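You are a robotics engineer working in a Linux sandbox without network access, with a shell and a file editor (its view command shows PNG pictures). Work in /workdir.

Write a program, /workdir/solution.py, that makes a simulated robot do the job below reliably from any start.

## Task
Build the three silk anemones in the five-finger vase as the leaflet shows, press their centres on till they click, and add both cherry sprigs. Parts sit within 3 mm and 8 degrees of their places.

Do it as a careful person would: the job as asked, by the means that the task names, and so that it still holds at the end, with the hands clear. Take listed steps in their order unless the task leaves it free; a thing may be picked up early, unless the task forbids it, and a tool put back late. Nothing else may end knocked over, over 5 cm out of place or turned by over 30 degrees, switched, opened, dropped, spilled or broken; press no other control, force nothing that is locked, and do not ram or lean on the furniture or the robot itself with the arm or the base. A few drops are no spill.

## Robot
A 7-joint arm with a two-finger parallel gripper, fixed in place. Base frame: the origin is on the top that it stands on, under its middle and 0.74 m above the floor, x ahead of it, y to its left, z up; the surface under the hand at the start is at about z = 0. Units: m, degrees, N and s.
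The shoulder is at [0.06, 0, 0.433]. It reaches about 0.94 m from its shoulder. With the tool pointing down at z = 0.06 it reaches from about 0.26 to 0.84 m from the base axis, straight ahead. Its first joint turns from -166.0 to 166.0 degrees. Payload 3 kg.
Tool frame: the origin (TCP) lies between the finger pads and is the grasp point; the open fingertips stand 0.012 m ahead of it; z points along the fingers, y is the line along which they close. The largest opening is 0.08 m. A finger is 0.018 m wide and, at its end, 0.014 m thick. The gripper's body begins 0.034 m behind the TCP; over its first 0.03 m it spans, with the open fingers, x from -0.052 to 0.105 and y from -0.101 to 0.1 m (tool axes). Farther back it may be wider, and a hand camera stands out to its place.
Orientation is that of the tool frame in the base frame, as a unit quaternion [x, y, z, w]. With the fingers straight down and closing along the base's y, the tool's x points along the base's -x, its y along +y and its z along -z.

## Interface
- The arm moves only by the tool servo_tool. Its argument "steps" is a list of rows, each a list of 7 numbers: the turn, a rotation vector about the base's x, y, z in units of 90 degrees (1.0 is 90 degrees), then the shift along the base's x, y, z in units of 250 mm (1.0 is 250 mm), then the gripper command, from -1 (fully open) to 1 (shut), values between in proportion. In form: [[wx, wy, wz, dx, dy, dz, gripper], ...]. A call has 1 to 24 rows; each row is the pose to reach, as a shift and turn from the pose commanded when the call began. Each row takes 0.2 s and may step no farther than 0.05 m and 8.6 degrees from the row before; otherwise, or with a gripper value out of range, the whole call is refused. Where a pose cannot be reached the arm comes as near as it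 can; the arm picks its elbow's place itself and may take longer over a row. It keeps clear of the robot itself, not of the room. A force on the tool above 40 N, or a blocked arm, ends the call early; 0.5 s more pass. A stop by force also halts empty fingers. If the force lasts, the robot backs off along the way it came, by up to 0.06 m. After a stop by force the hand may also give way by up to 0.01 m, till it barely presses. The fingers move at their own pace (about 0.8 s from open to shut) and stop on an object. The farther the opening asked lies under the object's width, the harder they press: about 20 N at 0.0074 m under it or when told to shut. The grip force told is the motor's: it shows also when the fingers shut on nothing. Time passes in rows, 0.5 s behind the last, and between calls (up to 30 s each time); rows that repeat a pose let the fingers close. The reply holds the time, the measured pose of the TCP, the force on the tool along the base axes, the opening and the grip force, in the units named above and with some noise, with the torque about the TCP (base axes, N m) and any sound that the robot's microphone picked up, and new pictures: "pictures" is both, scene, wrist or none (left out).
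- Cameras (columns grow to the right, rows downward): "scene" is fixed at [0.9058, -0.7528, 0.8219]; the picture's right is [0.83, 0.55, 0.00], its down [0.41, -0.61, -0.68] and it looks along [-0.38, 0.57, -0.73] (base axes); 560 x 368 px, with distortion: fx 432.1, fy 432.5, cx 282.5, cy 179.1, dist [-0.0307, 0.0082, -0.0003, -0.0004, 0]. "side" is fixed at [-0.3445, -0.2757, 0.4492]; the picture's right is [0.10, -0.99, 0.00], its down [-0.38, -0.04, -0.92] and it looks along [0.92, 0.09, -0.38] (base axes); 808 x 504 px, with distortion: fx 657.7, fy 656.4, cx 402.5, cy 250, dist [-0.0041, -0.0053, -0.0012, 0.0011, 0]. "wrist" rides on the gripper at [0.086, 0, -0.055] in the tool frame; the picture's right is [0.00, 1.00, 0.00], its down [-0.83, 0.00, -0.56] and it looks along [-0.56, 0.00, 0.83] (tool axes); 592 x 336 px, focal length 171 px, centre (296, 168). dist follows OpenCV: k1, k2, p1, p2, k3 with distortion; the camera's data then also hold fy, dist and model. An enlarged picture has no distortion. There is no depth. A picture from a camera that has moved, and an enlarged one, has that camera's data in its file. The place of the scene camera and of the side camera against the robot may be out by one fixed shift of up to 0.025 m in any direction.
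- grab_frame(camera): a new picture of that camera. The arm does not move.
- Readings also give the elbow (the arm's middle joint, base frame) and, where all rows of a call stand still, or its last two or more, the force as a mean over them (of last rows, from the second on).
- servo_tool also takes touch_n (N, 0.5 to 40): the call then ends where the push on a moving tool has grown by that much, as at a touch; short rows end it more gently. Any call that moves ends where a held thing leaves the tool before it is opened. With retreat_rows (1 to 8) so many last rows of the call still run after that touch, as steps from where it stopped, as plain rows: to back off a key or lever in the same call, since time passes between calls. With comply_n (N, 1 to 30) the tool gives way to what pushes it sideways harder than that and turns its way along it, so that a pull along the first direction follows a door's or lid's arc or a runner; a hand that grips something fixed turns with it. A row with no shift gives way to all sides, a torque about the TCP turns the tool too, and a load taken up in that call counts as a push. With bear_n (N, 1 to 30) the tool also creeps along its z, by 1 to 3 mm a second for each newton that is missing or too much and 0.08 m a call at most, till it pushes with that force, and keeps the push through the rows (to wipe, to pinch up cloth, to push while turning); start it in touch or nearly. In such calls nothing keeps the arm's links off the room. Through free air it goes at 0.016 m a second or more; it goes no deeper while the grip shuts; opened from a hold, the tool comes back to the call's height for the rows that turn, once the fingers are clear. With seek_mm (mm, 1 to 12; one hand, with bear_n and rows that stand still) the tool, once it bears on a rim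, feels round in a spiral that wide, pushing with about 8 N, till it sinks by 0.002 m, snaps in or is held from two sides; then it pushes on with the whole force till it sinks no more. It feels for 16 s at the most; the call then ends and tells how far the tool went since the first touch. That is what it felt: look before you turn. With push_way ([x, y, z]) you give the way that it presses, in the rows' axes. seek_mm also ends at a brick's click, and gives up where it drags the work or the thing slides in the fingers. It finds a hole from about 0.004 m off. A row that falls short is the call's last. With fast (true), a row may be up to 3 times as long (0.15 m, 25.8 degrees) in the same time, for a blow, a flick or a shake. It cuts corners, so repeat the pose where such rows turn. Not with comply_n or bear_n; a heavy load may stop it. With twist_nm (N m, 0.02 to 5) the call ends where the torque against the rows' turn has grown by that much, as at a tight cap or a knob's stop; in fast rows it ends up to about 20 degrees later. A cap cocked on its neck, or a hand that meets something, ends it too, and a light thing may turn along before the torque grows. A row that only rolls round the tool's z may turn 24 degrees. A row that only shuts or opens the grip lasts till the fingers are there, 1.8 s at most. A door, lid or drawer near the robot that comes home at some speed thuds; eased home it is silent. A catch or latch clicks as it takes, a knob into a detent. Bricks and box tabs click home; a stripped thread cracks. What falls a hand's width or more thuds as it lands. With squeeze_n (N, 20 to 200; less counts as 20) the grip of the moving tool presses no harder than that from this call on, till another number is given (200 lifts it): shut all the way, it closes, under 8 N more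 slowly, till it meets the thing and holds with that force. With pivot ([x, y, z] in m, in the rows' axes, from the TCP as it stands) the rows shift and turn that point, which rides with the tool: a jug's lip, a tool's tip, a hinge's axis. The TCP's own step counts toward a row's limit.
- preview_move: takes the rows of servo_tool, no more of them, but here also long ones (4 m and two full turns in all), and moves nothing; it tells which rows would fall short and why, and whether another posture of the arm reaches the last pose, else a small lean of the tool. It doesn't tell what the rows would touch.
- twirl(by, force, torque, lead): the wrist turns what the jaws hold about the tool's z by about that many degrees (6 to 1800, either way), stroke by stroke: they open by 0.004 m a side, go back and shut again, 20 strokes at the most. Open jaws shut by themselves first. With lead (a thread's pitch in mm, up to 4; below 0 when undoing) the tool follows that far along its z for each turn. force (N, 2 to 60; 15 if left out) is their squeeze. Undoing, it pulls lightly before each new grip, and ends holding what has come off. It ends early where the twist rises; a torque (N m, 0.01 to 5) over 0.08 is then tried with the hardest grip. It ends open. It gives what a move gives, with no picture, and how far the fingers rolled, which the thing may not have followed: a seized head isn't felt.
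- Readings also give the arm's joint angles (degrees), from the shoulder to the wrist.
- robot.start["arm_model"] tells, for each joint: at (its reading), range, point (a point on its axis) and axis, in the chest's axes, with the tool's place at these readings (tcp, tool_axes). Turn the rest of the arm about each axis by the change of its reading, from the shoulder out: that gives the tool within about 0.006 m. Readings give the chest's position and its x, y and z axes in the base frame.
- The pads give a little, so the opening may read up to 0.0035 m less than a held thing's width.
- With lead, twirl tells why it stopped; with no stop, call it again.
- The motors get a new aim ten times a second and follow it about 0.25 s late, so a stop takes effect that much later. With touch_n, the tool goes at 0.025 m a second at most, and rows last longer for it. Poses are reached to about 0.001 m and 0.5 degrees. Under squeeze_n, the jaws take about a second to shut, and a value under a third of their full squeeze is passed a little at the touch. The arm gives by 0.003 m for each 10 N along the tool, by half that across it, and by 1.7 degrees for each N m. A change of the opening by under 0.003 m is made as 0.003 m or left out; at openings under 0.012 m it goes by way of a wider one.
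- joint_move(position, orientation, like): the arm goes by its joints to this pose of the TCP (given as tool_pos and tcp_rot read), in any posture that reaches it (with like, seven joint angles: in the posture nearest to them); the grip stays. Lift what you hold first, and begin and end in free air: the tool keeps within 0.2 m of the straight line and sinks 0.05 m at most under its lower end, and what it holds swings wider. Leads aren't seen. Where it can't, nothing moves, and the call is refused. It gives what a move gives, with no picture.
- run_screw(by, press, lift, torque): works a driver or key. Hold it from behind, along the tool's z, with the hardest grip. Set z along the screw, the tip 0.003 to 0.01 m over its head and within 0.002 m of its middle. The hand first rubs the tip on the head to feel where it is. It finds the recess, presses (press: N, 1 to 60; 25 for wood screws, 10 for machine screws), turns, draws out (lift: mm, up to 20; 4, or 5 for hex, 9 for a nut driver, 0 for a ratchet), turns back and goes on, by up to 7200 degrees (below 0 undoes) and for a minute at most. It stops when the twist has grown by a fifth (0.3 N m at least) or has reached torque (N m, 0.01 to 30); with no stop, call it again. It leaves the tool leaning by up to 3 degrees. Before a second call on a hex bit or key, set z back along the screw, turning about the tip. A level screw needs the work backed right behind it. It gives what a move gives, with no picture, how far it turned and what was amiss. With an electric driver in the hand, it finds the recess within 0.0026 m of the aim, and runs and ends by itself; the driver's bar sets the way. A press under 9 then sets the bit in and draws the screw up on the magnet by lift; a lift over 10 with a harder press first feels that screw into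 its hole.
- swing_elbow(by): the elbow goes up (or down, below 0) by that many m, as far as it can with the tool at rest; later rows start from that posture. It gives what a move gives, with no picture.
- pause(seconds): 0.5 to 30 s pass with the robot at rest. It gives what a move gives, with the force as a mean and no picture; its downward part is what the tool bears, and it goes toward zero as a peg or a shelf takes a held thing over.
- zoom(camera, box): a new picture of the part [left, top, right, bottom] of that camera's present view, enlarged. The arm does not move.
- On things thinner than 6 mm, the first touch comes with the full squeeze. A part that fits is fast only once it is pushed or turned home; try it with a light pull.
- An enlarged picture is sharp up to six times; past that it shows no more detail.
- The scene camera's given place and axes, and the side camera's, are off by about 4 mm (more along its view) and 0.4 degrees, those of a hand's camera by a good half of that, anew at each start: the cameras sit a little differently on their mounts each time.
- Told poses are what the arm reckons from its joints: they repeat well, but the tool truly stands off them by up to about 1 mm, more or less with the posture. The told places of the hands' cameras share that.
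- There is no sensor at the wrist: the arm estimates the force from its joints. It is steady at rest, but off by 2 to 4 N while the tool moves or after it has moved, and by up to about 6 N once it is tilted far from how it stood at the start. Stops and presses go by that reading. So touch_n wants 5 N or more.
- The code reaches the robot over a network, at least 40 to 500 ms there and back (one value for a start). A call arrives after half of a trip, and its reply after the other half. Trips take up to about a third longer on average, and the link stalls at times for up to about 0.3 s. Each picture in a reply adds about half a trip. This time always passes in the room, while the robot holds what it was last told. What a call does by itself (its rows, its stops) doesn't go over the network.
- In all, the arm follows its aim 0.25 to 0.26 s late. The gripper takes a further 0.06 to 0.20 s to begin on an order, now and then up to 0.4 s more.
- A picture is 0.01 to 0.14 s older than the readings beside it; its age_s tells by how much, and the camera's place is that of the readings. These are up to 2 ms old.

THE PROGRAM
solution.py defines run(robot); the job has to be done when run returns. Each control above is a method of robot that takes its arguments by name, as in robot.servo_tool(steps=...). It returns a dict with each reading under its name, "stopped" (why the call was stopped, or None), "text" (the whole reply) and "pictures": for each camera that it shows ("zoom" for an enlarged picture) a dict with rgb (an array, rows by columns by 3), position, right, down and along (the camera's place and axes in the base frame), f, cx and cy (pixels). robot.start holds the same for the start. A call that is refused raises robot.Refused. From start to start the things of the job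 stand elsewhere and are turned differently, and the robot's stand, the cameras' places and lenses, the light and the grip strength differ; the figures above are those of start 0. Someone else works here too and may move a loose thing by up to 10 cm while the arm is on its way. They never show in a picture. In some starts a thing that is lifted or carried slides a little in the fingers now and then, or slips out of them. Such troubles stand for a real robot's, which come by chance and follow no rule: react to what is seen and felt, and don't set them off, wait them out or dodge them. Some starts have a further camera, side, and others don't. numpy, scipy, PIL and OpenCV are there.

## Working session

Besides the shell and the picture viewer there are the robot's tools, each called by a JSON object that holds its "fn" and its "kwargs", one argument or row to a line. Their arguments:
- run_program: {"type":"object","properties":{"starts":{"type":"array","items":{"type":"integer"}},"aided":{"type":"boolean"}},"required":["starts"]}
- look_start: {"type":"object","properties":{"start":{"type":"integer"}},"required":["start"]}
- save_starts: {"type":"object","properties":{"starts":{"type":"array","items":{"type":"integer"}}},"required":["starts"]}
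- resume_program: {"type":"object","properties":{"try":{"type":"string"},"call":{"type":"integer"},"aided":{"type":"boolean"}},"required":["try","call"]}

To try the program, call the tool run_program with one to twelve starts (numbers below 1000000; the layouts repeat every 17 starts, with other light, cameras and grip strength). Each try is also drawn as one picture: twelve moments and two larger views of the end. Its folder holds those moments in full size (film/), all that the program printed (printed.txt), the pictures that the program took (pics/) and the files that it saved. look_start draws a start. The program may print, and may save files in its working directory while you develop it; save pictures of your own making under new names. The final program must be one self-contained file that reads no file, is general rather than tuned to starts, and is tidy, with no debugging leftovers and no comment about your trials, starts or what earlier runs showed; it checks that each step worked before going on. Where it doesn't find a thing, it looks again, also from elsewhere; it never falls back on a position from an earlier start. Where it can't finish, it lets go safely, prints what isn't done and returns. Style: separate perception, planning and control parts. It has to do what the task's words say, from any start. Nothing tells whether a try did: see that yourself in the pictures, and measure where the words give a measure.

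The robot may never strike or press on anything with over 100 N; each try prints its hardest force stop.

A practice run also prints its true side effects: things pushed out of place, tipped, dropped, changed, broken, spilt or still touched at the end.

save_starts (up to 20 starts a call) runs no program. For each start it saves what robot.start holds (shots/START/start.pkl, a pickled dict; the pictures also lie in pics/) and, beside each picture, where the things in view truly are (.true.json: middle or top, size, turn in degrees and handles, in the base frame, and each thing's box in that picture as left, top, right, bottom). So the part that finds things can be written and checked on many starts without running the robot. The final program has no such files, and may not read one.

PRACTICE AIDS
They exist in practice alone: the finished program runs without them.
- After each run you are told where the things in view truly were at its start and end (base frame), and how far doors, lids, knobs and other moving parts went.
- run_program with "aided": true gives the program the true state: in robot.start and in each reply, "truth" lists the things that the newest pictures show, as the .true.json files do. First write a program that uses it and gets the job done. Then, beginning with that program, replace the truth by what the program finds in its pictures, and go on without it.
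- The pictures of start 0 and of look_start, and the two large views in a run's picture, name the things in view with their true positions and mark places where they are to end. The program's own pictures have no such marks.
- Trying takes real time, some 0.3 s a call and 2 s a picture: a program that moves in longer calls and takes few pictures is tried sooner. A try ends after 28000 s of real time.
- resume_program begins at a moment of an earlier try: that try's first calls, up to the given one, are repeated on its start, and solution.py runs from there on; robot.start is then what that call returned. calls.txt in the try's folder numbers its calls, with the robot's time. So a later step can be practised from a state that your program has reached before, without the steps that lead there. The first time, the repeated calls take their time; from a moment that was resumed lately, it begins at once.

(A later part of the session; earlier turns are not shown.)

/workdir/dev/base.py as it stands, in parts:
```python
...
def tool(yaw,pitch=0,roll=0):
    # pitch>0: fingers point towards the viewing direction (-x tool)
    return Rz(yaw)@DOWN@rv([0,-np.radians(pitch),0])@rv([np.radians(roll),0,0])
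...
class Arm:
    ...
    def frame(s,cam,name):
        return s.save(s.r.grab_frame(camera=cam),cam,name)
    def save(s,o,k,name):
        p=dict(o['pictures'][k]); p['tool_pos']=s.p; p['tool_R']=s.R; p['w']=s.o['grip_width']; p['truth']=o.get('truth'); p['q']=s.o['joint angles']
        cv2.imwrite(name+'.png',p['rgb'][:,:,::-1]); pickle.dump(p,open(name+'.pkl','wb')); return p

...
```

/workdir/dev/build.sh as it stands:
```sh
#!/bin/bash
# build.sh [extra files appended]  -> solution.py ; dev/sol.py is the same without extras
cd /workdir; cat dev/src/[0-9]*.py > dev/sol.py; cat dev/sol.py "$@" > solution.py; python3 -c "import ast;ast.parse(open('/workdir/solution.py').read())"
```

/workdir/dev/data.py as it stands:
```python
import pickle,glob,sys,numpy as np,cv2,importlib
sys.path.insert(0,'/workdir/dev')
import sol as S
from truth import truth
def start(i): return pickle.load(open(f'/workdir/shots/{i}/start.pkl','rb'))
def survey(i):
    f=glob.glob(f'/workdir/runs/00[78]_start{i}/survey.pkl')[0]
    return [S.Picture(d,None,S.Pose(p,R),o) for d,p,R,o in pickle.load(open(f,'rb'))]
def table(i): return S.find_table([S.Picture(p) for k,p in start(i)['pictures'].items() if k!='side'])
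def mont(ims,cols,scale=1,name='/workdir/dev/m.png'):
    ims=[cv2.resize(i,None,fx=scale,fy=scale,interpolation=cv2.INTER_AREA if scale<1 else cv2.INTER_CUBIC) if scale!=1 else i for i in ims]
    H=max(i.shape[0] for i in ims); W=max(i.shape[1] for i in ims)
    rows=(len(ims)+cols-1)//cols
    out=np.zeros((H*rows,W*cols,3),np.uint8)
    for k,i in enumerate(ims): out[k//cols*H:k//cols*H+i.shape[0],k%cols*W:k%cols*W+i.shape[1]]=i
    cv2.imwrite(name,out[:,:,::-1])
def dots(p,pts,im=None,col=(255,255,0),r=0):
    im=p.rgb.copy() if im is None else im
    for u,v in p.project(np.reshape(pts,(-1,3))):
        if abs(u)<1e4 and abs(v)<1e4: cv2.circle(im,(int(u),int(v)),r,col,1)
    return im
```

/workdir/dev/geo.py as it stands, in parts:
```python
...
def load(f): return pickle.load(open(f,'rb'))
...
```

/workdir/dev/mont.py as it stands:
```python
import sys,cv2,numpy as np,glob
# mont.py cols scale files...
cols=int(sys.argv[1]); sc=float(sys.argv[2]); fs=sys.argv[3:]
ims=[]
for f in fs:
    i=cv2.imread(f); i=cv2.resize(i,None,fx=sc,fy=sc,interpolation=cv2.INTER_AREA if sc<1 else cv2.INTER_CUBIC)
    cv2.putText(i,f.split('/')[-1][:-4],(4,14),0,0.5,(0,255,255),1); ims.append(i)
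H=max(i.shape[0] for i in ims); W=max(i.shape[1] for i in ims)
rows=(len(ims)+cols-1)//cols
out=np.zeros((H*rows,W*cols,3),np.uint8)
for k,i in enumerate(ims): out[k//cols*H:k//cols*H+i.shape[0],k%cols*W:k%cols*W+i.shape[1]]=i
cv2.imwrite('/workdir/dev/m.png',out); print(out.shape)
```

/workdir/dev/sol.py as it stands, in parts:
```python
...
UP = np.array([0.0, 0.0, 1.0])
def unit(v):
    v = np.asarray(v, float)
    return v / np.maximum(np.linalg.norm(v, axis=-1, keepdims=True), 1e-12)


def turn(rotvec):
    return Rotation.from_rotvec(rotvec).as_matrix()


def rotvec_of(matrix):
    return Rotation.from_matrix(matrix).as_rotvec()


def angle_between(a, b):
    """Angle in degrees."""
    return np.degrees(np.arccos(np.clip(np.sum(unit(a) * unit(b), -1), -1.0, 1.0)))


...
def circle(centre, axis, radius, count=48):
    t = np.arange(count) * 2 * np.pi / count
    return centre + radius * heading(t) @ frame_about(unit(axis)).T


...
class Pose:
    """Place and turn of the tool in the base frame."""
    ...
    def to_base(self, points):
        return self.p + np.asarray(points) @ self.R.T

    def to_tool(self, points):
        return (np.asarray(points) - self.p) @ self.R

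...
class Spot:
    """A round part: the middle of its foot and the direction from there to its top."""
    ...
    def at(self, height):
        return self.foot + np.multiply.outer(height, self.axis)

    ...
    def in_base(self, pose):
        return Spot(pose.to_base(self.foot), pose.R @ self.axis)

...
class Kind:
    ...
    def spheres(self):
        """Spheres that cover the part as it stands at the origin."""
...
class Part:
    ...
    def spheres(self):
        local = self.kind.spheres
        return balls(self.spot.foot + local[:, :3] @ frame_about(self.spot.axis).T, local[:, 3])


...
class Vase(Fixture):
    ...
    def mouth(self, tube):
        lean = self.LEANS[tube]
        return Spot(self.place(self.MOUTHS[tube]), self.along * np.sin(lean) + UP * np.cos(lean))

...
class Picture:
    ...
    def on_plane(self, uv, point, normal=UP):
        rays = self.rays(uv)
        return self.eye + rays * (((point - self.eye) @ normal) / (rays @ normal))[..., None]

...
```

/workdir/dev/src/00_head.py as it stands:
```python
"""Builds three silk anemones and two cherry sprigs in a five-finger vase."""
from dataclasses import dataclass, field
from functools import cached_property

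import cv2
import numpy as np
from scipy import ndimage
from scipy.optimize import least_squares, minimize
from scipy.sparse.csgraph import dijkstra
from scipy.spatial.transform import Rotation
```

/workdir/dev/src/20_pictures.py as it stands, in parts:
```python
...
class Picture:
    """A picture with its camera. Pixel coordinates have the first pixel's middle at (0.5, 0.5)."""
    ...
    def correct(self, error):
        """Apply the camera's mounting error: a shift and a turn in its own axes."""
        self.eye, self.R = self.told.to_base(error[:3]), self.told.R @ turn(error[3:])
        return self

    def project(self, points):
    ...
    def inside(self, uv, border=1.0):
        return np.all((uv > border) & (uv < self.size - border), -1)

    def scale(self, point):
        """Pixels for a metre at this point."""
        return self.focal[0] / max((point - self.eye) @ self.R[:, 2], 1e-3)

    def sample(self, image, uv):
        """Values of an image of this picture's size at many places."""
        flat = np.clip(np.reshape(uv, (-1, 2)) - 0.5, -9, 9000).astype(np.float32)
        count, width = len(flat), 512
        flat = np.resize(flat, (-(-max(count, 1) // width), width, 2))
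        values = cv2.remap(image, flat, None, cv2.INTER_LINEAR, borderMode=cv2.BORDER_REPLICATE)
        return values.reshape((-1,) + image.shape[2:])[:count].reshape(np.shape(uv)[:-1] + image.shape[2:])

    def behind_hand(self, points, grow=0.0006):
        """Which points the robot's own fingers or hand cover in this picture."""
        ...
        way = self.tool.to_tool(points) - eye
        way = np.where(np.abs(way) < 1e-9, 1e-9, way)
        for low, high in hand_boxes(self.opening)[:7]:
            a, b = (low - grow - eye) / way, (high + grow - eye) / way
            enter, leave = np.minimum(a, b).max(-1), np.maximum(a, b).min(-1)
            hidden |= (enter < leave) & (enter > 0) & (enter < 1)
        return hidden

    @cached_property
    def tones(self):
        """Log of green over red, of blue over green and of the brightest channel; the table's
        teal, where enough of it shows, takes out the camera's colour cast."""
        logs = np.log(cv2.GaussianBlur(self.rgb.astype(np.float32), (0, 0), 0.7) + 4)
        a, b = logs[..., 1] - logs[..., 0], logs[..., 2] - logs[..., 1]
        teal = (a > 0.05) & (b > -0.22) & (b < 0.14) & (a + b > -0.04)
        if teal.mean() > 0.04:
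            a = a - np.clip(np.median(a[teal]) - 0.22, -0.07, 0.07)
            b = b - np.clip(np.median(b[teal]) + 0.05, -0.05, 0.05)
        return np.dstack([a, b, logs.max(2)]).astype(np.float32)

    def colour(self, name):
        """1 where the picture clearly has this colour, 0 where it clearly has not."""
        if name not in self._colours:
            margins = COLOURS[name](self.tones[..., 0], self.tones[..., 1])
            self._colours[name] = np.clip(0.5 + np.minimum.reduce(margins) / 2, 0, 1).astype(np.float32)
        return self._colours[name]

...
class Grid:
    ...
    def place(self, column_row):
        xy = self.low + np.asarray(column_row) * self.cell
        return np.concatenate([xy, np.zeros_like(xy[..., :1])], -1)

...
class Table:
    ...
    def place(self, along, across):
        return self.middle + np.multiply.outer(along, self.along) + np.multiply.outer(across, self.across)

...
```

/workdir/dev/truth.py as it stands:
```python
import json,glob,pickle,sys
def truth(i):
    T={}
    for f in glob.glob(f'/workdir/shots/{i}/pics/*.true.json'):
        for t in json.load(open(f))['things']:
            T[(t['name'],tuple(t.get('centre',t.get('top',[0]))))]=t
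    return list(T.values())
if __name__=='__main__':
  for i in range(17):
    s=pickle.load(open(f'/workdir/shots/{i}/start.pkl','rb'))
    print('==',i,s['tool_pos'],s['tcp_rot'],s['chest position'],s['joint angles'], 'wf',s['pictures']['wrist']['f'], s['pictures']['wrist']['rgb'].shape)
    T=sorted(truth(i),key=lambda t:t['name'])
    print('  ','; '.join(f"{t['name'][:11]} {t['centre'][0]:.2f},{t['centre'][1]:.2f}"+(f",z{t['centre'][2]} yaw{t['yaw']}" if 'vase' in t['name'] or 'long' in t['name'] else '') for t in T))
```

View /workdir/dev/m.png

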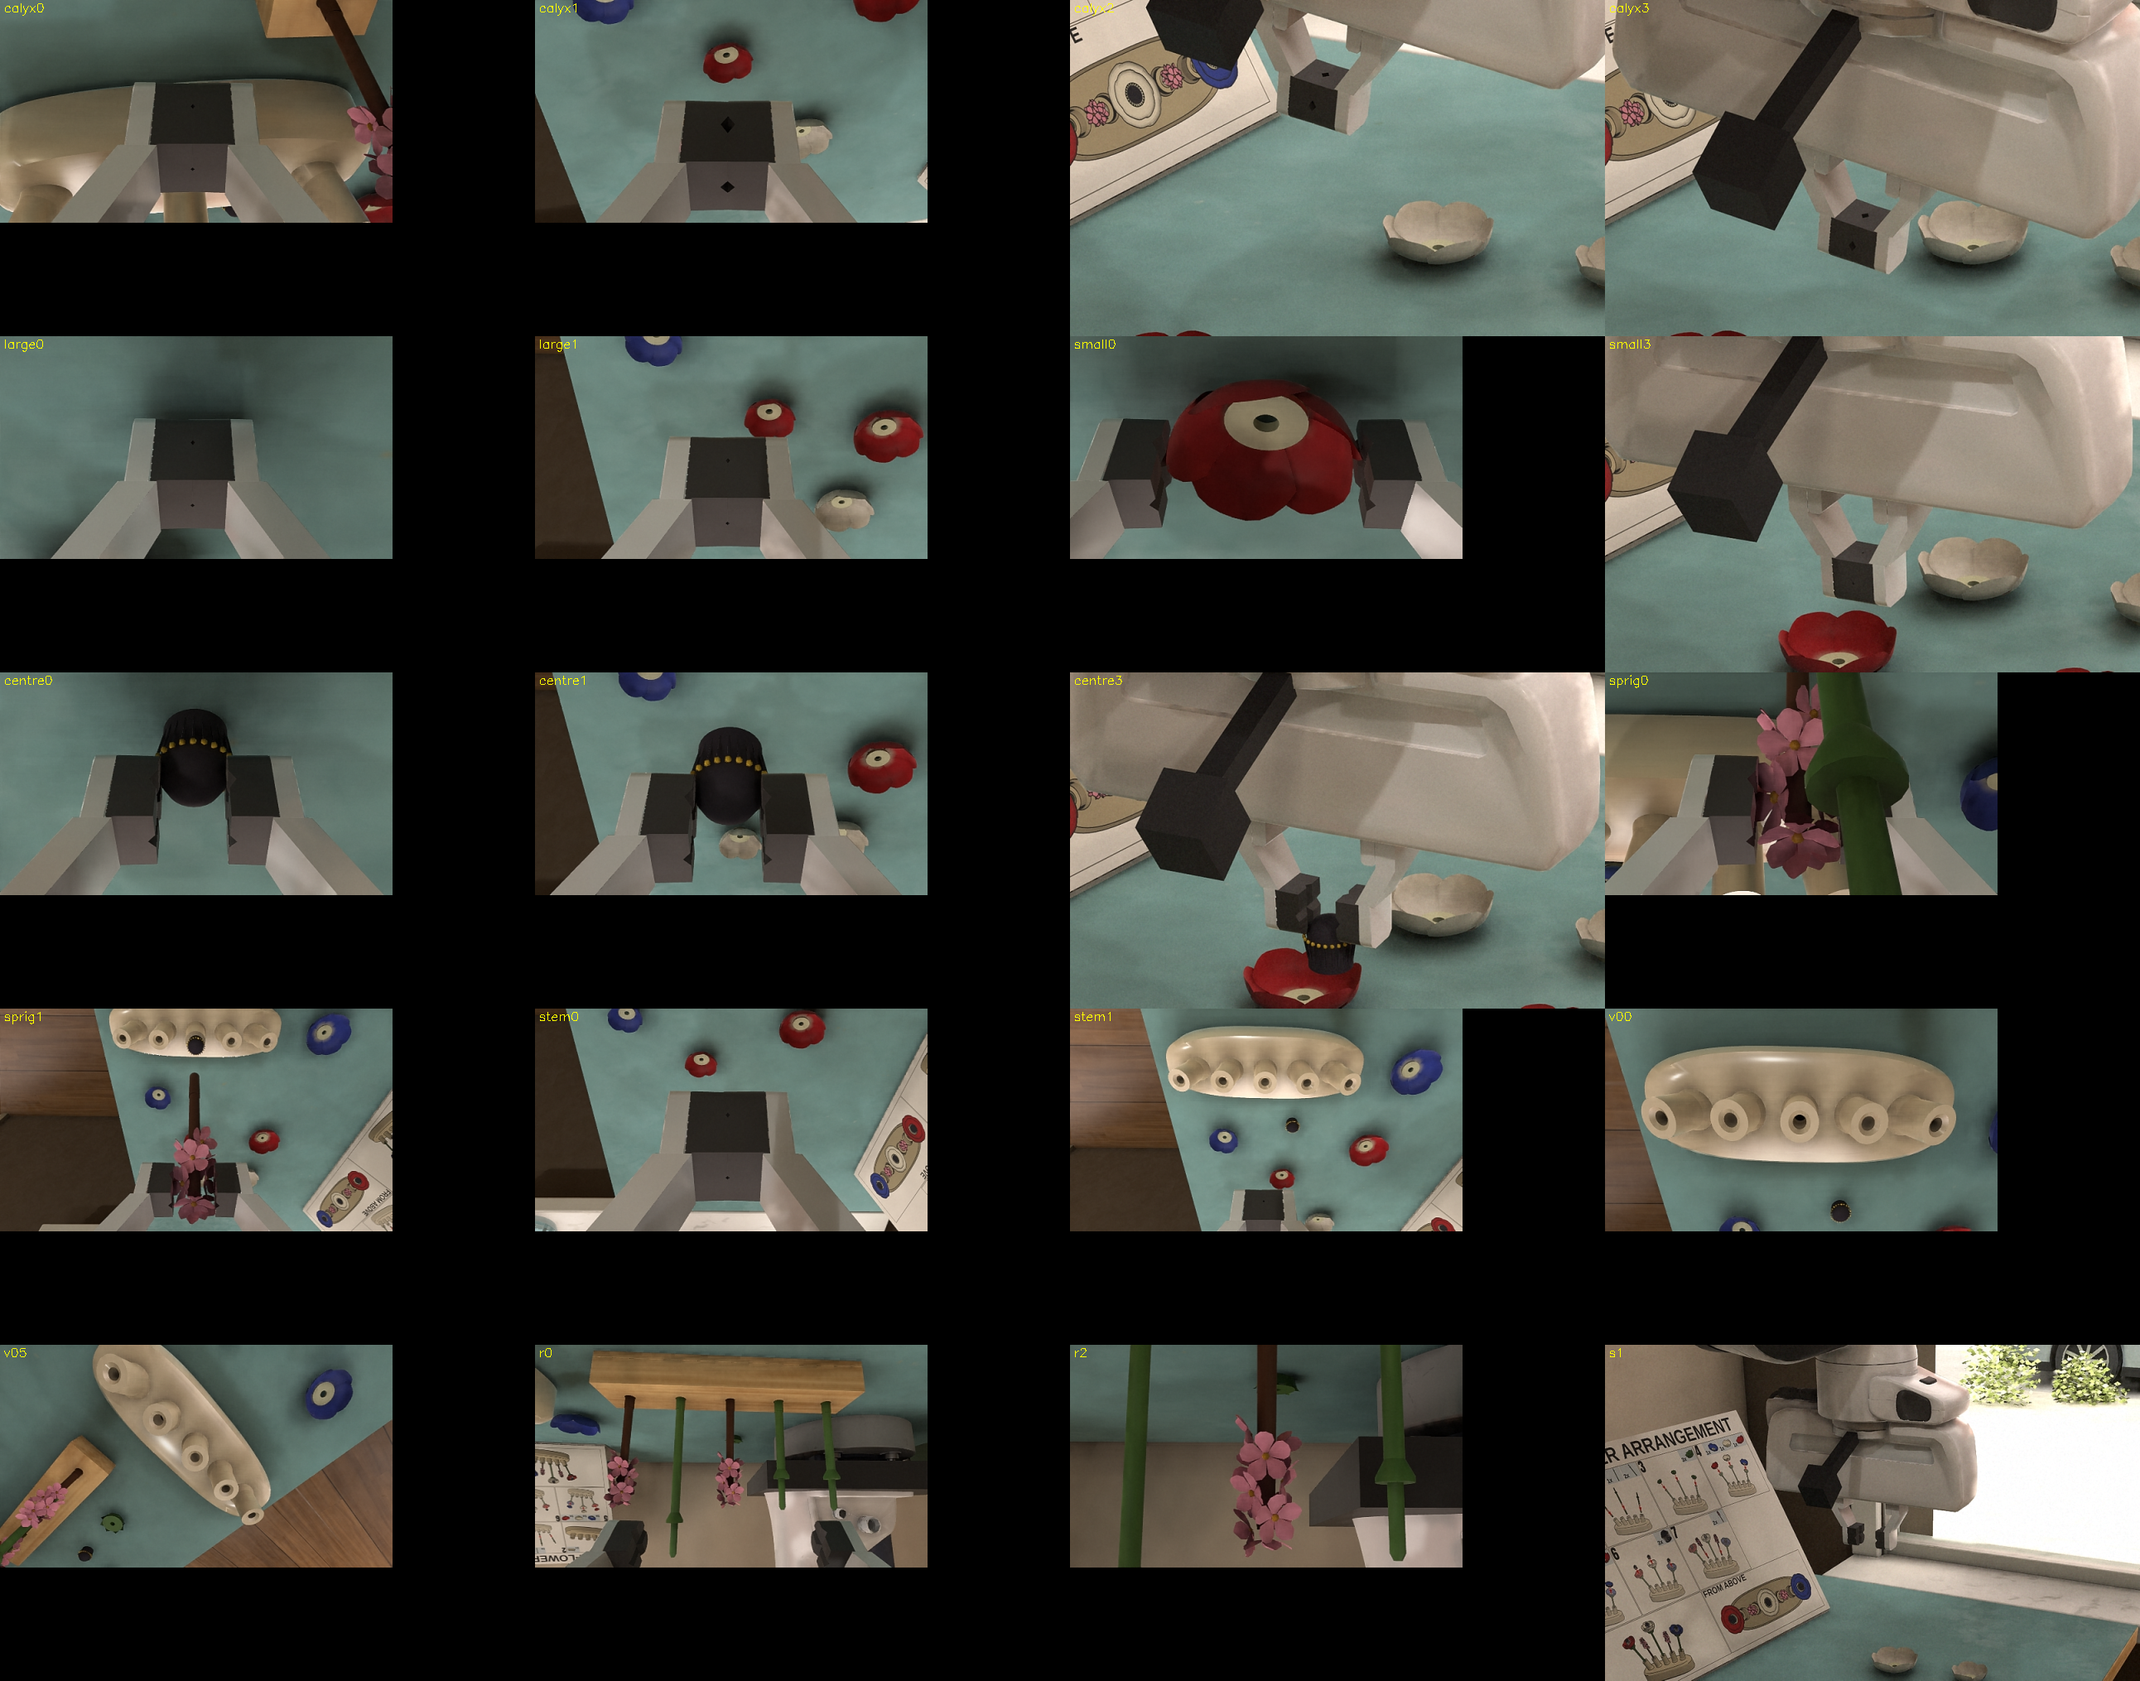

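```bash
cd /workdir/dev; cat > src/24_fit.py <<'E'


# ======================================================================================
# Perception: fitting known shapes to the edges in close pictures
# ======================================================================================

@dataclass
class Edge:
    """Points on one edge of a thing, in the base frame, with their outward normals in a picture."""
    points: np.ndarray
    normals: np.ndarray
    colour: str = None       # what lies inside it
    darker: bool = False     # whether the inside has to be darker than the outside
    weight: float = 1.0      # the share it has in the fit
    rough: bool = False      # only good for finding the thing, not for measuring it

    def only(self, keep):
        return replace(self, points=self.points[keep], normals=self.normals[keep],
                       weight=self.weight * np.mean(keep) if len(keep) else 0.0)


def loop_edge(picture, points, **traits):
    uv = picture.project(points)
    normals = unit((np.roll(uv, -1, 0) - np.roll(uv, 1, 0))[:, ::-1] * [1, -1])
    return Edge(points, normals * np.sign(np.sum(normals * (uv - uv.mean(0)))), **traits)


def circle_edge(picture, spot, height, radius, count=40, **traits):
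    return loop_edge(picture, circle(spot.at(height), spot.axis, radius, count), **traits)


def outline_edge(picture, spot, outline, count=56, **traits):
    """The silhouette of a convex round shape."""
    points = np.vstack([circle(spot.at(height), spot.axis, radius, 60) for height, radius in outline])
    uv = picture.project(points)
    hull = cv2.convexHull(uv.astype(np.float32), returnPoints=False)[:, 0]
    hull = np.append(hull, hull[0])
    run = np.append(0, np.cumsum(np.linalg.norm(np.diff(uv[hull], axis=0), axis=1)))
    even = np.linspace(0, run[-1], count, endpoint=False)
    return loop_edge(picture, np.stack([np.interp(even, run, points[hull, i]) for i in range(3)], 1), **traits)


def covered(picture, points, spot, outline, grow=0.0004):
    """Which points appear inside the silhouette of a convex round shape."""
    shape = np.vstack([circle(spot.at(height), spot.axis, radius + grow, 24) for height, radius in outline])
    hull = cv2.convexHull(picture.project(shape).astype(np.float32))
    return np.array([cv2.pointPolygonTest(hull, (float(u), float(v)), False) > 0
                     for u, v in picture.project(points)], bool)


def seen_through(picture, points, spot, height, radius):
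    """Which points are seen through a round opening above them."""
    way = picture.eye - points
    middle = spot.at(height)
    crossing = points + way * ((middle - points) @ spot.axis / (way @ spot.axis))[:, None]
    return np.linalg.norm(crossing - middle, axis=1) < radius


def hidden_by(spheres, eye, points):
    """Which points lie behind any of the spheres."""
    if not len(spheres) or not len(points):
        return np.zeros(len(points), bool)
    way, rel = points - eye, spheres[:, :3] - eye
    length = np.linalg.norm(way, axis=1)[:, None]
    along = way @ rel.T / length
    return np.any((np.sum(rel * rel, 1) - along ** 2 < spheres[:, 3] ** 2) & (along < length) & (along > 0), 1)


def contrast(picture, image, uv, normals, span, darker):
    """Strength, 0 to 1, of the step in colour across each place."""
    inner, outer = picture.sample(image, uv - span * normals), picture.sample(image, uv + span * normals)
    step = (outer - inner) / (inner + outer + 16).mean(-1, keepdims=True) * 2
    size = np.maximum(step.mean(-1), 0) if darker else np.sqrt(np.mean(step * step, -1))
    return size * size / (size * size + 0.012)


def best_shift(picture, edges, radius):
    """The shift in pixels, within a radius, at which the edges match the picture best."""
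    step = max(radius / 14, 0.8)
    shifts = np.mgrid[-14:15, -14:15].reshape(2, -1).T * step
    shifts = shifts[np.linalg.norm(shifts, axis=1) <= radius]
    image = cv2.GaussianBlur(picture.smooth, (0, 0), 0.45 * step)
    score = -0.06 * np.sum(shifts ** 2, 1) / radius ** 2 * sum(edge.weight for edge in edges)
    for edge in edges:
        uv = picture.project(edge.points) + shifts[:, None]
        span = (3.0 if edge.rough else 1.1) * step + 0.5
        strength = contrast(picture, image, uv, edge.normals, span, edge.darker)
        if edge.colour:
            inner, outer = (picture.sample(picture.colour(edge.colour), uv + side * (span + 1) * edge.normals)
                            for side in (-1, 1))
            strength *= (0.2 + 0.8 * inner) * (1 - 0.5 * outer)
        score += edge.weight * (strength * picture.inside(uv)).mean(1)
    return shifts[score.argmax()]


def nearest_steps(picture, edge, radius):
    """Where the edge lies in the picture, looking along each normal, and how strong it is there."""
    uv = picture.project(edge.points)
    offsets = np.arange(-radius - 1.5, radius + 1.6, 0.5)
    profile = picture.sample(picture.smooth, uv[:, None] + offsets[:, None] * edge.normals[:, None])
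    step = profile[:, 4:] - profile[:, :-4]
    size = np.maximum(step.mean(-1), 0) if edge.darker else np.linalg.norm(step, axis=-1)
    offsets = offsets[2:-2]
    best = 1 + (size * np.exp(-0.5 * (offsets / radius) ** 2))[:, 1:-1].argmax(1)
    before, peak, after = (size[np.arange(len(uv)), best + i] for i in (-1, 0, 1))
    nudge = 0.5 * (before - after) / np.minimum(before - 2 * peak + after, -1e-6)
    found = uv + (offsets[best] + 0.5 * np.clip(nudge, -1.5, 1.5))[:, None] * edge.normals
    strength = contrast(picture, picture.smooth, found, edge.normals, 1.5, edge.darker) * (np.abs(nudge) < 1.5)
    if edge.colour:
        strength *= 0.15 + 0.85 * picture.sample(picture.colour(edge.colour), found - 2.5 * edge.normals)
    return found, strength


class Fit:
    """Moves a shape, within what is known of it beforehand, till its edges lie on the pictures'.

    edges_of(picture, move) gives the edges of the shape after the rigid move (a Pose). The shape
    may shift along and turn about the axes of `frame` by about `spread` (three lengths, three
    angles in degrees); with camera_spread the hand camera's mounting error is fitted as well.
    """

    def __init__(self, edges_of, pictures, frame, spread, camera_spread=np.zeros(6), blockers=()):
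        self.edges_of, self.pictures, self.frame, self.blockers = edges_of, pictures, frame, blockers
        self.spread = np.concatenate([spread, camera_spread]) * np.tile(np.repeat([1, np.pi / 180], 3), 2)
        self.first_error = pictures[0].error
        self.x = np.zeros(12)
        self.support = self.visible = 0.0

    @property
    def move(self):
        return self._move(self.x)

    @property
    def camera_error(self):
        return self.first_error + (self.x * self.spread)[6:]

    def _move(self, x):
        shift, spin = (x * self.spread)[:6].reshape(2, 3) @ self.frame.R.T
        R = turn(spin)
        return Pose(self.frame.p + shift - R @ self.frame.p, R)

    def _edges(self, picture):
        whole = self.edges_of(picture, self.move)
        edges = [edge.only(picture.inside(picture.project(edge.points), 3) & ~picture.behind_hand(edge.points)
                           & ~hidden_by(self.blockers, picture.eye, edge.points)) for edge in whole]
        return [edge for edge in edges if len(edge.points) > 2]

    def _solve(self, matches, tolerance):
        """Matches: picture, points, places found, normals, weights. Returns the misses in pixels."""
        unmoved = [self.move.to_tool(match[1]) for match in matches]
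        weights = np.concatenate([match[4] for match in matches])

        def misses(x):
            move = self._move(x)
            if self.spread[6:].any():
                for picture in self.pictures:
                    picture.correct(self.first_error + (x * self.spread)[6:])
            return np.concatenate([np.sum((picture.project(move.to_base(points)) - found) * normals, 1)
                                   for points, (picture, _, found, normals, _) in zip(unmoved, matches)])
        miss = misses(self.x)
        slope = np.stack([(misses(self.x + 1e-3 * nudge) - miss) / 1e-3 if spread else 0 * miss
                          for nudge, spread in zip(np.eye(12), self.spread)], 1)
        change = np.zeros(12)
        for _ in range(6):
            trust = weights * 24 / (1 + ((miss + slope @ change) / tolerance) ** 2) / tolerance ** 2
            change = -np.linalg.solve(slope.T @ (trust[:, None] * slope) + np.eye(12), slope.T @ (trust * miss) + self.x)
        self.x = self.x + change
        return misses(self.x)

    def search(self, radius):
        """Coarse step: shift the edges as a whole, by up to this many metres."""
        matches = []
        for picture in self.pictures:
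            edges = self._edges(picture)
            if edges:
                points = np.vstack([edge.points for edge in edges])
                pixels = max(radius * picture.scale(points.mean(0)), 3.0)
                found = picture.project(points) + best_shift(picture, edges, pixels)
                matches += [(picture, points, found, np.broadcast_to(way, found.shape),
                             np.full(len(points), (pixels / 14 + 1) ** -2 * pixels ** 2 / len(points)))
                            for way in np.eye(2)]
        if matches:
            self._solve(matches, pixels)
        return self

    def refine(self, radii=(4.0, 2.5, 2.0)):
        """Fine steps: draw each edge point to the nearest step in colour."""
        for radius in radii:
            matches, whole = [], 0.0
            for picture in self.pictures:
                for edge in self._edges(picture):
                    if not edge.rough:
                        found, strength = nearest_steps(picture, edge, radius)
                        matches.append((picture, edge.points, found, edge.normals,
                                        strength * edge.weight / len(found)))
                        whole += edge.weight
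            if not matches:
                self.support = self.visible = 0.0
                break
            miss = self._solve(matches, radius / 3)
            self.support = np.concatenate([match[4] for match in matches]) @ (np.abs(miss) < 1.3) / whole
            self.visible = whole / len(self.pictures)
        return self

    def run(self, radius):
        return self.search(radius).search(radius / 4).refine()


def mouth_edges(picture, mouth, empty=True):
    edges = [circle_edge(picture, mouth, 0.0, Vase.RIM_RADIUS, 32, weight=0.4)]
    if empty:
        bore = circle_edge(picture, mouth, -Vase.FUNNEL_DEPTH, Vase.BORE_RADIUS, 24, darker=True, weight=0.6)
        edges.append(bore.only(seen_through(picture, bore.points, mouth, 0.0, Vase.FUNNEL_RADIUS)))
    return edges


def fit_vase(vase, pictures, radius, camera_spread=np.zeros(6), filled=(), blockers=()):
    """The vase as the pictures show it, and the fit."""
    def edges_of(picture, move):
        return [edge for tube in range(5)
                for edge in mouth_edges(picture, vase.mouth(tube).in_base(move), tube not in filled)]
    spread = [radius, radius, 0, 0, 0, 300 * radius]
    fit = Fit(edges_of, pictures, Pose(vase.middle, np.eye(3)), spread, camera_spread, blockers).run(radius)
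    fit.refine()
    return Vase(fit.move.to_base(vase.middle), vase.yaw + rotvec_of(fit.move.R)[2]), fit
E
python3 - <<'E'
s=open('/workdir/dev/src/20_pictures.py').read()
s=s.replace('''        self.eye, self.R = self.told.to_base(error[:3]), self.told.R @ turn(error[3:])
''','''        self.error, self.eye, self.R = error, self.told.to_base(error[:3]), self.told.R @ turn(error[3:])
''')
s=s.replace('''    @cached_property
    def tones''','''    @cached_property
    def smooth(self):
        return cv2.GaussianBlur(self.rgb.astype(np.float32), (0, 0), 0.7)

    @cached_property
    def tones''').replace("np.log(cv2.GaussianBlur(self.rgb.astype(np.float32), (0, 0), 0.7) + 4)","np.log(self.smooth + 4)")
open('/workdir/dev/src/20_pictures.py','w').write(s)
s=open('/workdir/dev/src/00_head.py').read()
open('/workdir/dev/src/00_head.py','w').write(s.replace("dataclass, field","dataclass, field, replace"))
E
./build.sh; cat >> data.py <<'E'
def old(f,err=None,opening=0.08):
    d=pickle.load(open('/workdir/runs/'+f+'.pkl','rb'))
    return S.Picture(d,err,S.Pose(np.array(d['tool_pos']),np.array(d['tool_R'])) if 'tool_R' in d else None,opening)
def show(p,edges,k=1,im=None,col=(255,255,0)):
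    im=cv2.resize(p.rgb,None,fx=k,fy=k,interpolation=cv2.INTER_CUBIC) if im is None else im
    for e in edges:
        for u,v in p.project(e.points)*k:
            if abs(u)<1e4 and abs(v)<1e4: cv2.circle(im,(int(u),int(v)),0 if k<2 else 1,(255,0,255) if e.rough else col,-1)
    return im
E
cat > a.py <<'E'
from data import *
import time
np.set_printoptions(precision=2,suppress=True,linewidth=200)
V=[old(f'004_start2/v{j:02d}') for j in range(15)]
for j,p in enumerate(V): print(j,p.eye,p.tool.R[:,0],p.tool.R[:,2],p.focal[0].round())
for sel in (range(15),[0,2,4,6],[1,3,5,7],[0,4],[0,8,9,10]):
    V=[old(f'004_start2/v{j:02d}') for j in sel]; t=time.time()
    v,f=S.fit_vase(S.Vase(np.array([0.392,-0.276,0]),np.radians(-90)),V,0.012,np.array([.003]*3+[.3]*3))
    print(v.middle*1e3,np.degrees(v.yaw),f.camera_error[:3]*1e3,np.degrees(f.camera_error[3:]),f.support,f.visible,time.time()-t)
    if len(V)==15: np.save('err2.npy',f.camera_error)
E
python3 a.py
```

```text
0 [ 0.36 -0.28  0.25] [-1.  0.  0.] [-0.  0. -1.] 410.0
1 [ 0.3  -0.28  0.22] [-1.  0.  0.] [ 0.  0. -1.] 410.0
2 [ 0.43 -0.28  0.28] [-1.  0.  0.] [-0.  0. -1.] 410.0
3 [ 0.35 -0.23  0.26] [-0.71  0.71 -0.  ] [ 0.  0. -1.] 342.0
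4 [ 0.39 -0.21  0.26] [ 0.  1. -0.] [ 0. -0. -1.] 342.0
5 [ 0.44 -0.23  0.26] [ 0.7   0.71 -0.  ] [ 0. -0. -1.] 342.0
6 [ 0.33 -0.28  0.27] [-1.  0.  0.] [-0.  0. -1.] 410.0
7 [ 0.35 -0.32  0.26] [-0.71 -0.71  0.  ] [-0. -0. -1.] 342.0
8 [ 0.39 -0.34  0.26] [ 0. -1.  0.] [-0. -0. -1.] 342.0
9 [ 0.44 -0.32  0.26] [ 0.7  -0.71  0.  ] [ 0. -0. -1.] 342.0
10 [ 0.45 -0.29  0.24] [ 0.98 -0.17 -0.  ] [-0. -0. -1.] 410.0
11 [ 0.51 -0.3   0.24] [ 0.95 -0.17 -0.26] [-0.26  0.05 -0.96] 410.0
12 [ 0.39 -0.36  0.31] [ 0. -1. -0.] [ 0.  0. -1.] 342.0
13 [ 0.28 -0.28  0.24] [-0.97 -0.01 -0.26] [ 0.26  0.   -0.97] 410.0
14 [ 0.38 -0.28  0.28] [-0.97  0.    0.26] [-0.26 -0.   -0.97] 410.0
[ 393.7  -279.16    0.  ] -91.32963573475867 [ 1.11 -0.21 -4.5 ] [ 0.14  0.02 -0.08] 0.8559326095733721 4.660833333333332 0.9881398677825928
[ 393.81 -279.46    0.  ] -91.18318169928244 [ 1.07 -0.31 -4.36] [ 0.09  0.04 -0.22] 0.8613669070931218 4.45 0.27213287353515625
[ 393.72 -279.32    0.  ] -91.33756630750634 [ 0.71  0.4  -4.42] [ 0.31  0.08 -0.03] 0.8428237957050723 4.793750000000001 0.2779872417449951
[ 393.82 -279.43    0.  ] -91.36361411243018 [ 0.85 -0.24 -4.24] [0.13 0.05 0.01] 0.8731640979212755 4.4437500000000005 0.12902617454528809
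[ 393.69 -279.13    0.  ] -91.71862541067773 [ 1.47 -0.63 -4.57] [ 0.01 -0.17  0.26] 0.8540200769344981 4.65625 0.26499176025390625
```

```bash
cd /workdir; python3 dev/mont.py 4 0.7 runs/003_start2/{a,b}?.png
```

```text
(1420, 2264, 3)
```

View /workdir/dev/m.png

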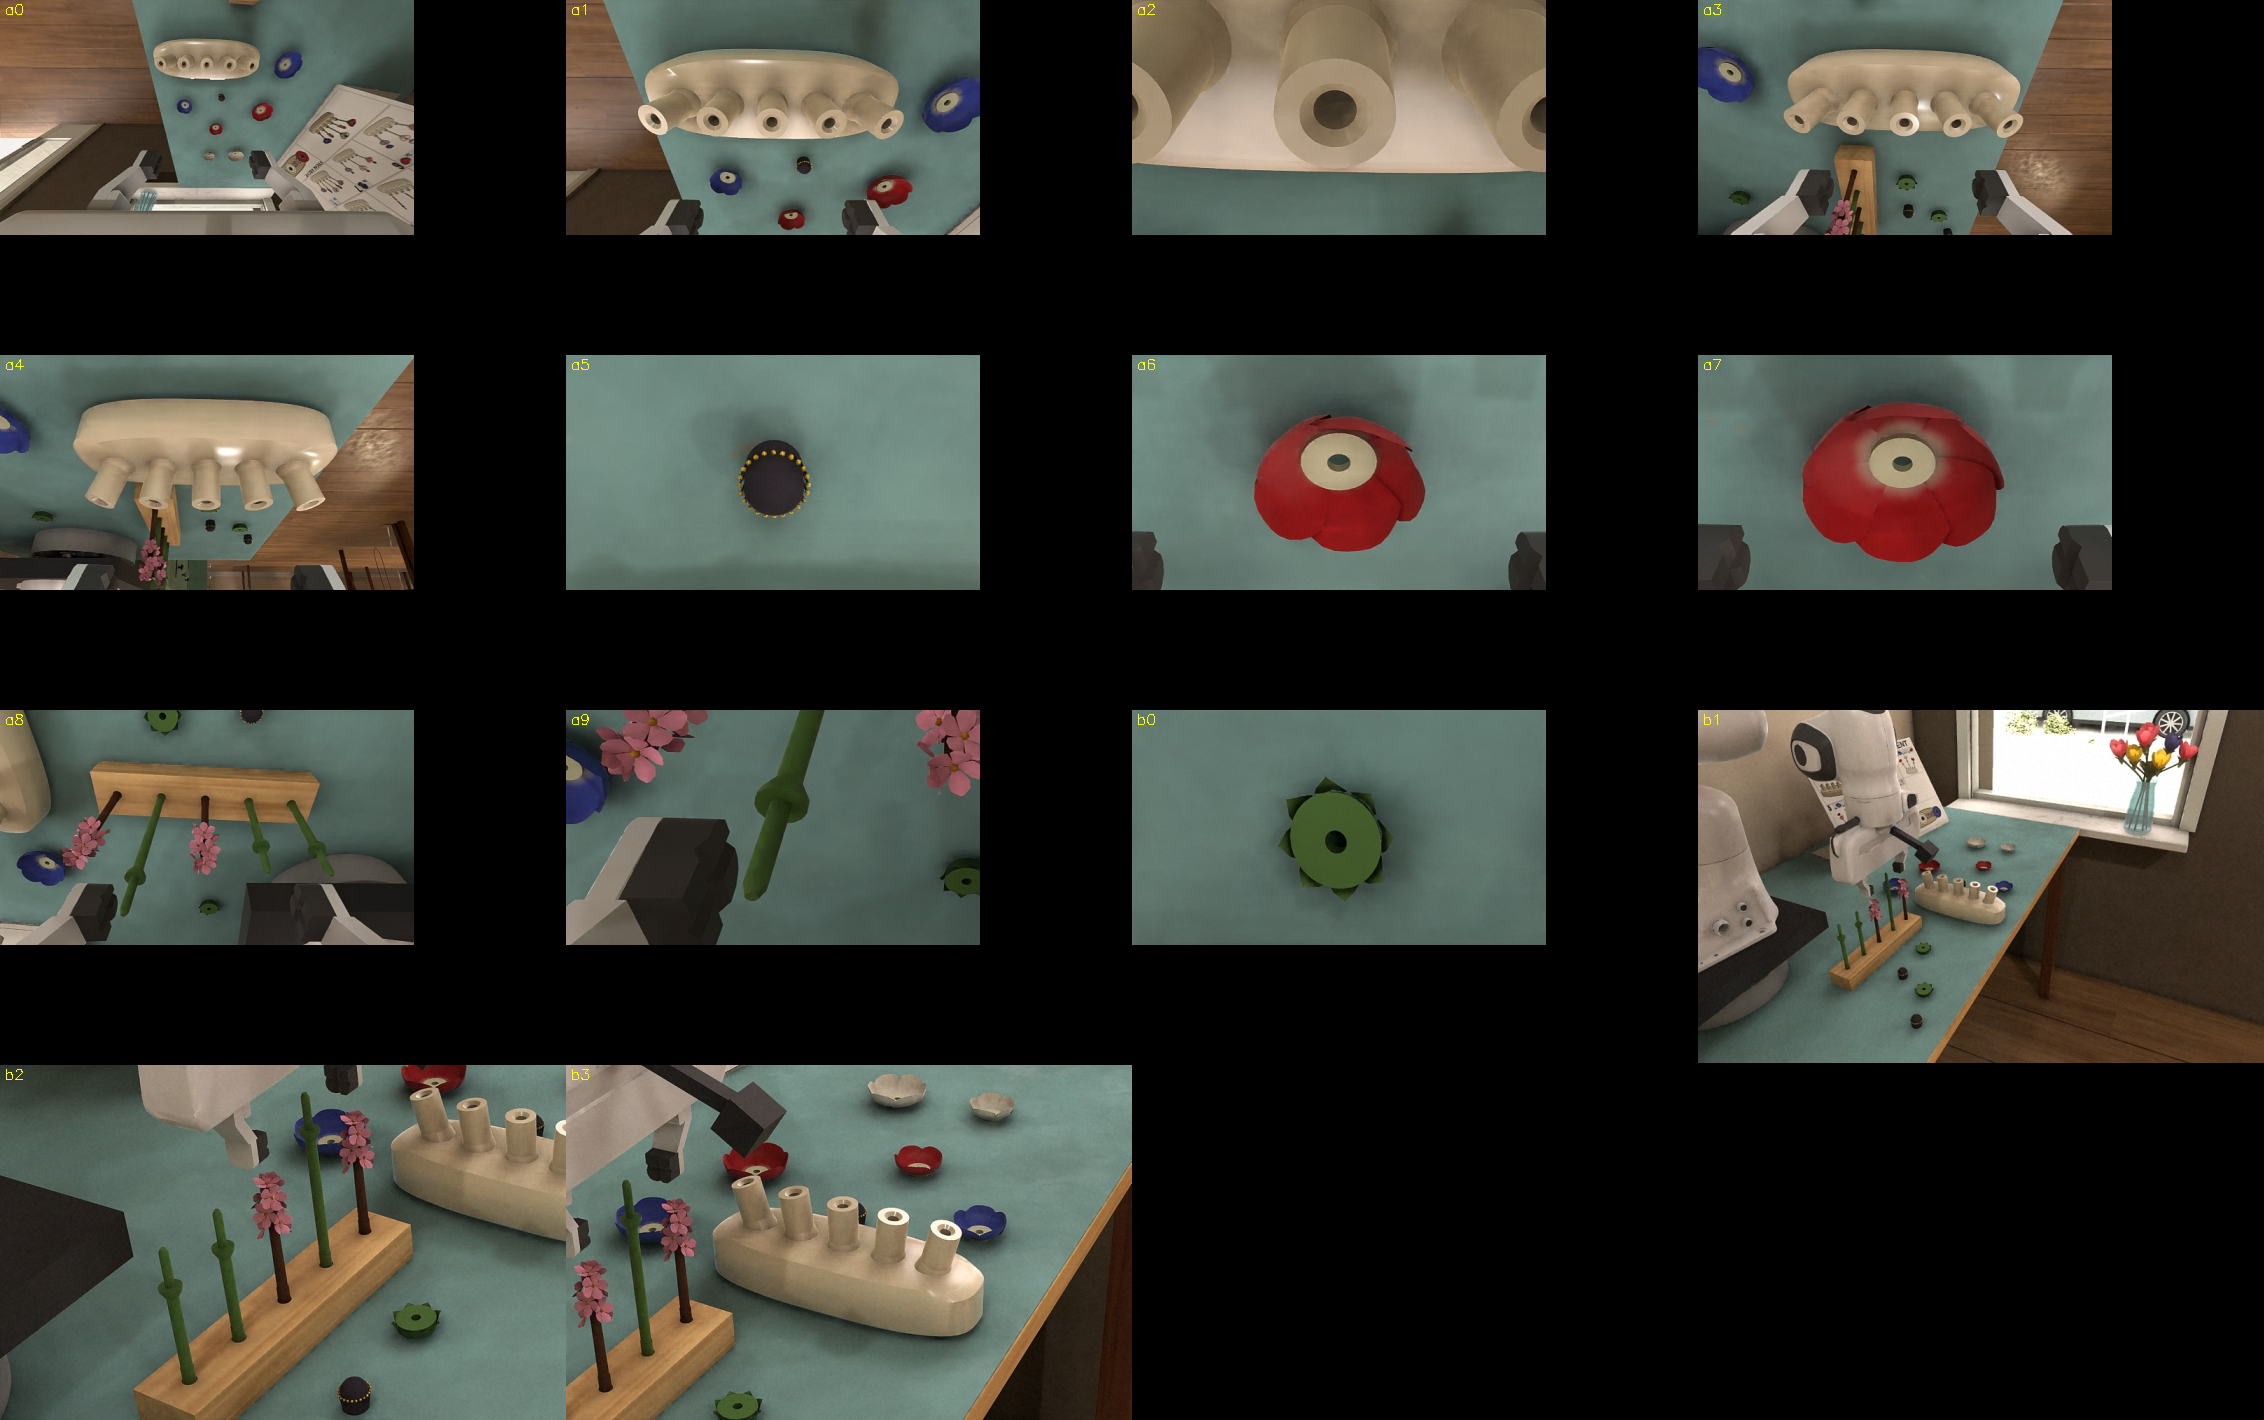

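```bash
cd /workdir/dev; cat > a.py <<'E'
from data import *
from scipy.optimize import least_squares
np.set_printoptions(precision=2,suppress=True,linewidth=200)
err=np.load('err2.npy'); UP=S.UP
def circ(p,c,h,r,**k):
    s=S.Spot(np.array([*c,0.]),UP)
    f=S.Fit(lambda pic,m:[S.circle_edge(pic,s.in_base(m),h,r,**k)],[p],S.Pose(s.foot,np.eye(3)),[.01,.01,0,0,0,0]).run(0.004)
    s=s.in_base(f.move)
    for rad in (6,3,2):
        e=S.circle_edge(p,s,h,r,64); q,w=S.nearest_steps(p,e,rad); X=p.on_plane(q,UP*h)
        x=least_squares(lambda x:(np.linalg.norm(X[:,:2]-x[:2],axis=1)-x[2])*w*1e3,[*s.foot[:2],r],loss='cauchy',f_scale=0.1,x_scale=1e-3).x
        s=S.Spot(np.array([*x[:2],0.]),UP); r=x[2]
    print(h,x*1e3,S.angle_between(p.eye-s.foot,UP).round())
p=old('003_start2/b0',err); print(p.on_plane(np.array([291,188.]),UP*.008))
c=p.on_plane(np.array([291,188.]),UP*.008)[:2]
circ(p,c,0.008,0.011); circ(p,c,0.008,0.0032)
for n,uv in (('a6',(295,153)),('a7',(292,155))):
    p=old('003_start2/'+n,err); c=p.on_plane(np.array(uv,float),UP*.0036)[:2]
    circ(p,c,0.0036,0.0105); circ(p,c,0.0036,0.0032)
def crop(f,box,k):
    im=cv2.imread('/workdir/runs/'+f+'.png')[box[1]:box[3],box[0]:box[2],::-1]
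    return cv2.resize((255*(im/255)**0.6).astype(np.uint8),None,fx=k,fy=k,interpolation=cv2.INTER_CUBIC)
mont([crop('003_start2/b0',(190,85,390,285),2.5),crop('003_start2/b2',(530,300,660,430),3.8),crop('003_start2/b2',(450,404,560,504),4.5),crop('005_start2/centre1',(200,60,390,250),2.6),crop('005_start2/centre3',(290,320,440,470),3.3),crop('005_start2/sprig1',(240,80,350,190),4.5)],3)
E
python3 a.py
```

```text
[ 0.23 -0.28  0.01]
0.008 [ 225.77 -283.19   11.24] 14.0
0.008 [ 229.57 -282.63    3.24] 14.0
0.0036 [ 597.04 -250.21   10.47] 41.0
0.0036 [ 597.03 -250.2     3.21] 41.0
0.0036 [ 532.04 -119.67   10.49] 41.0
0.0036 [ 532.01 -119.67    3.21] 41.0
```

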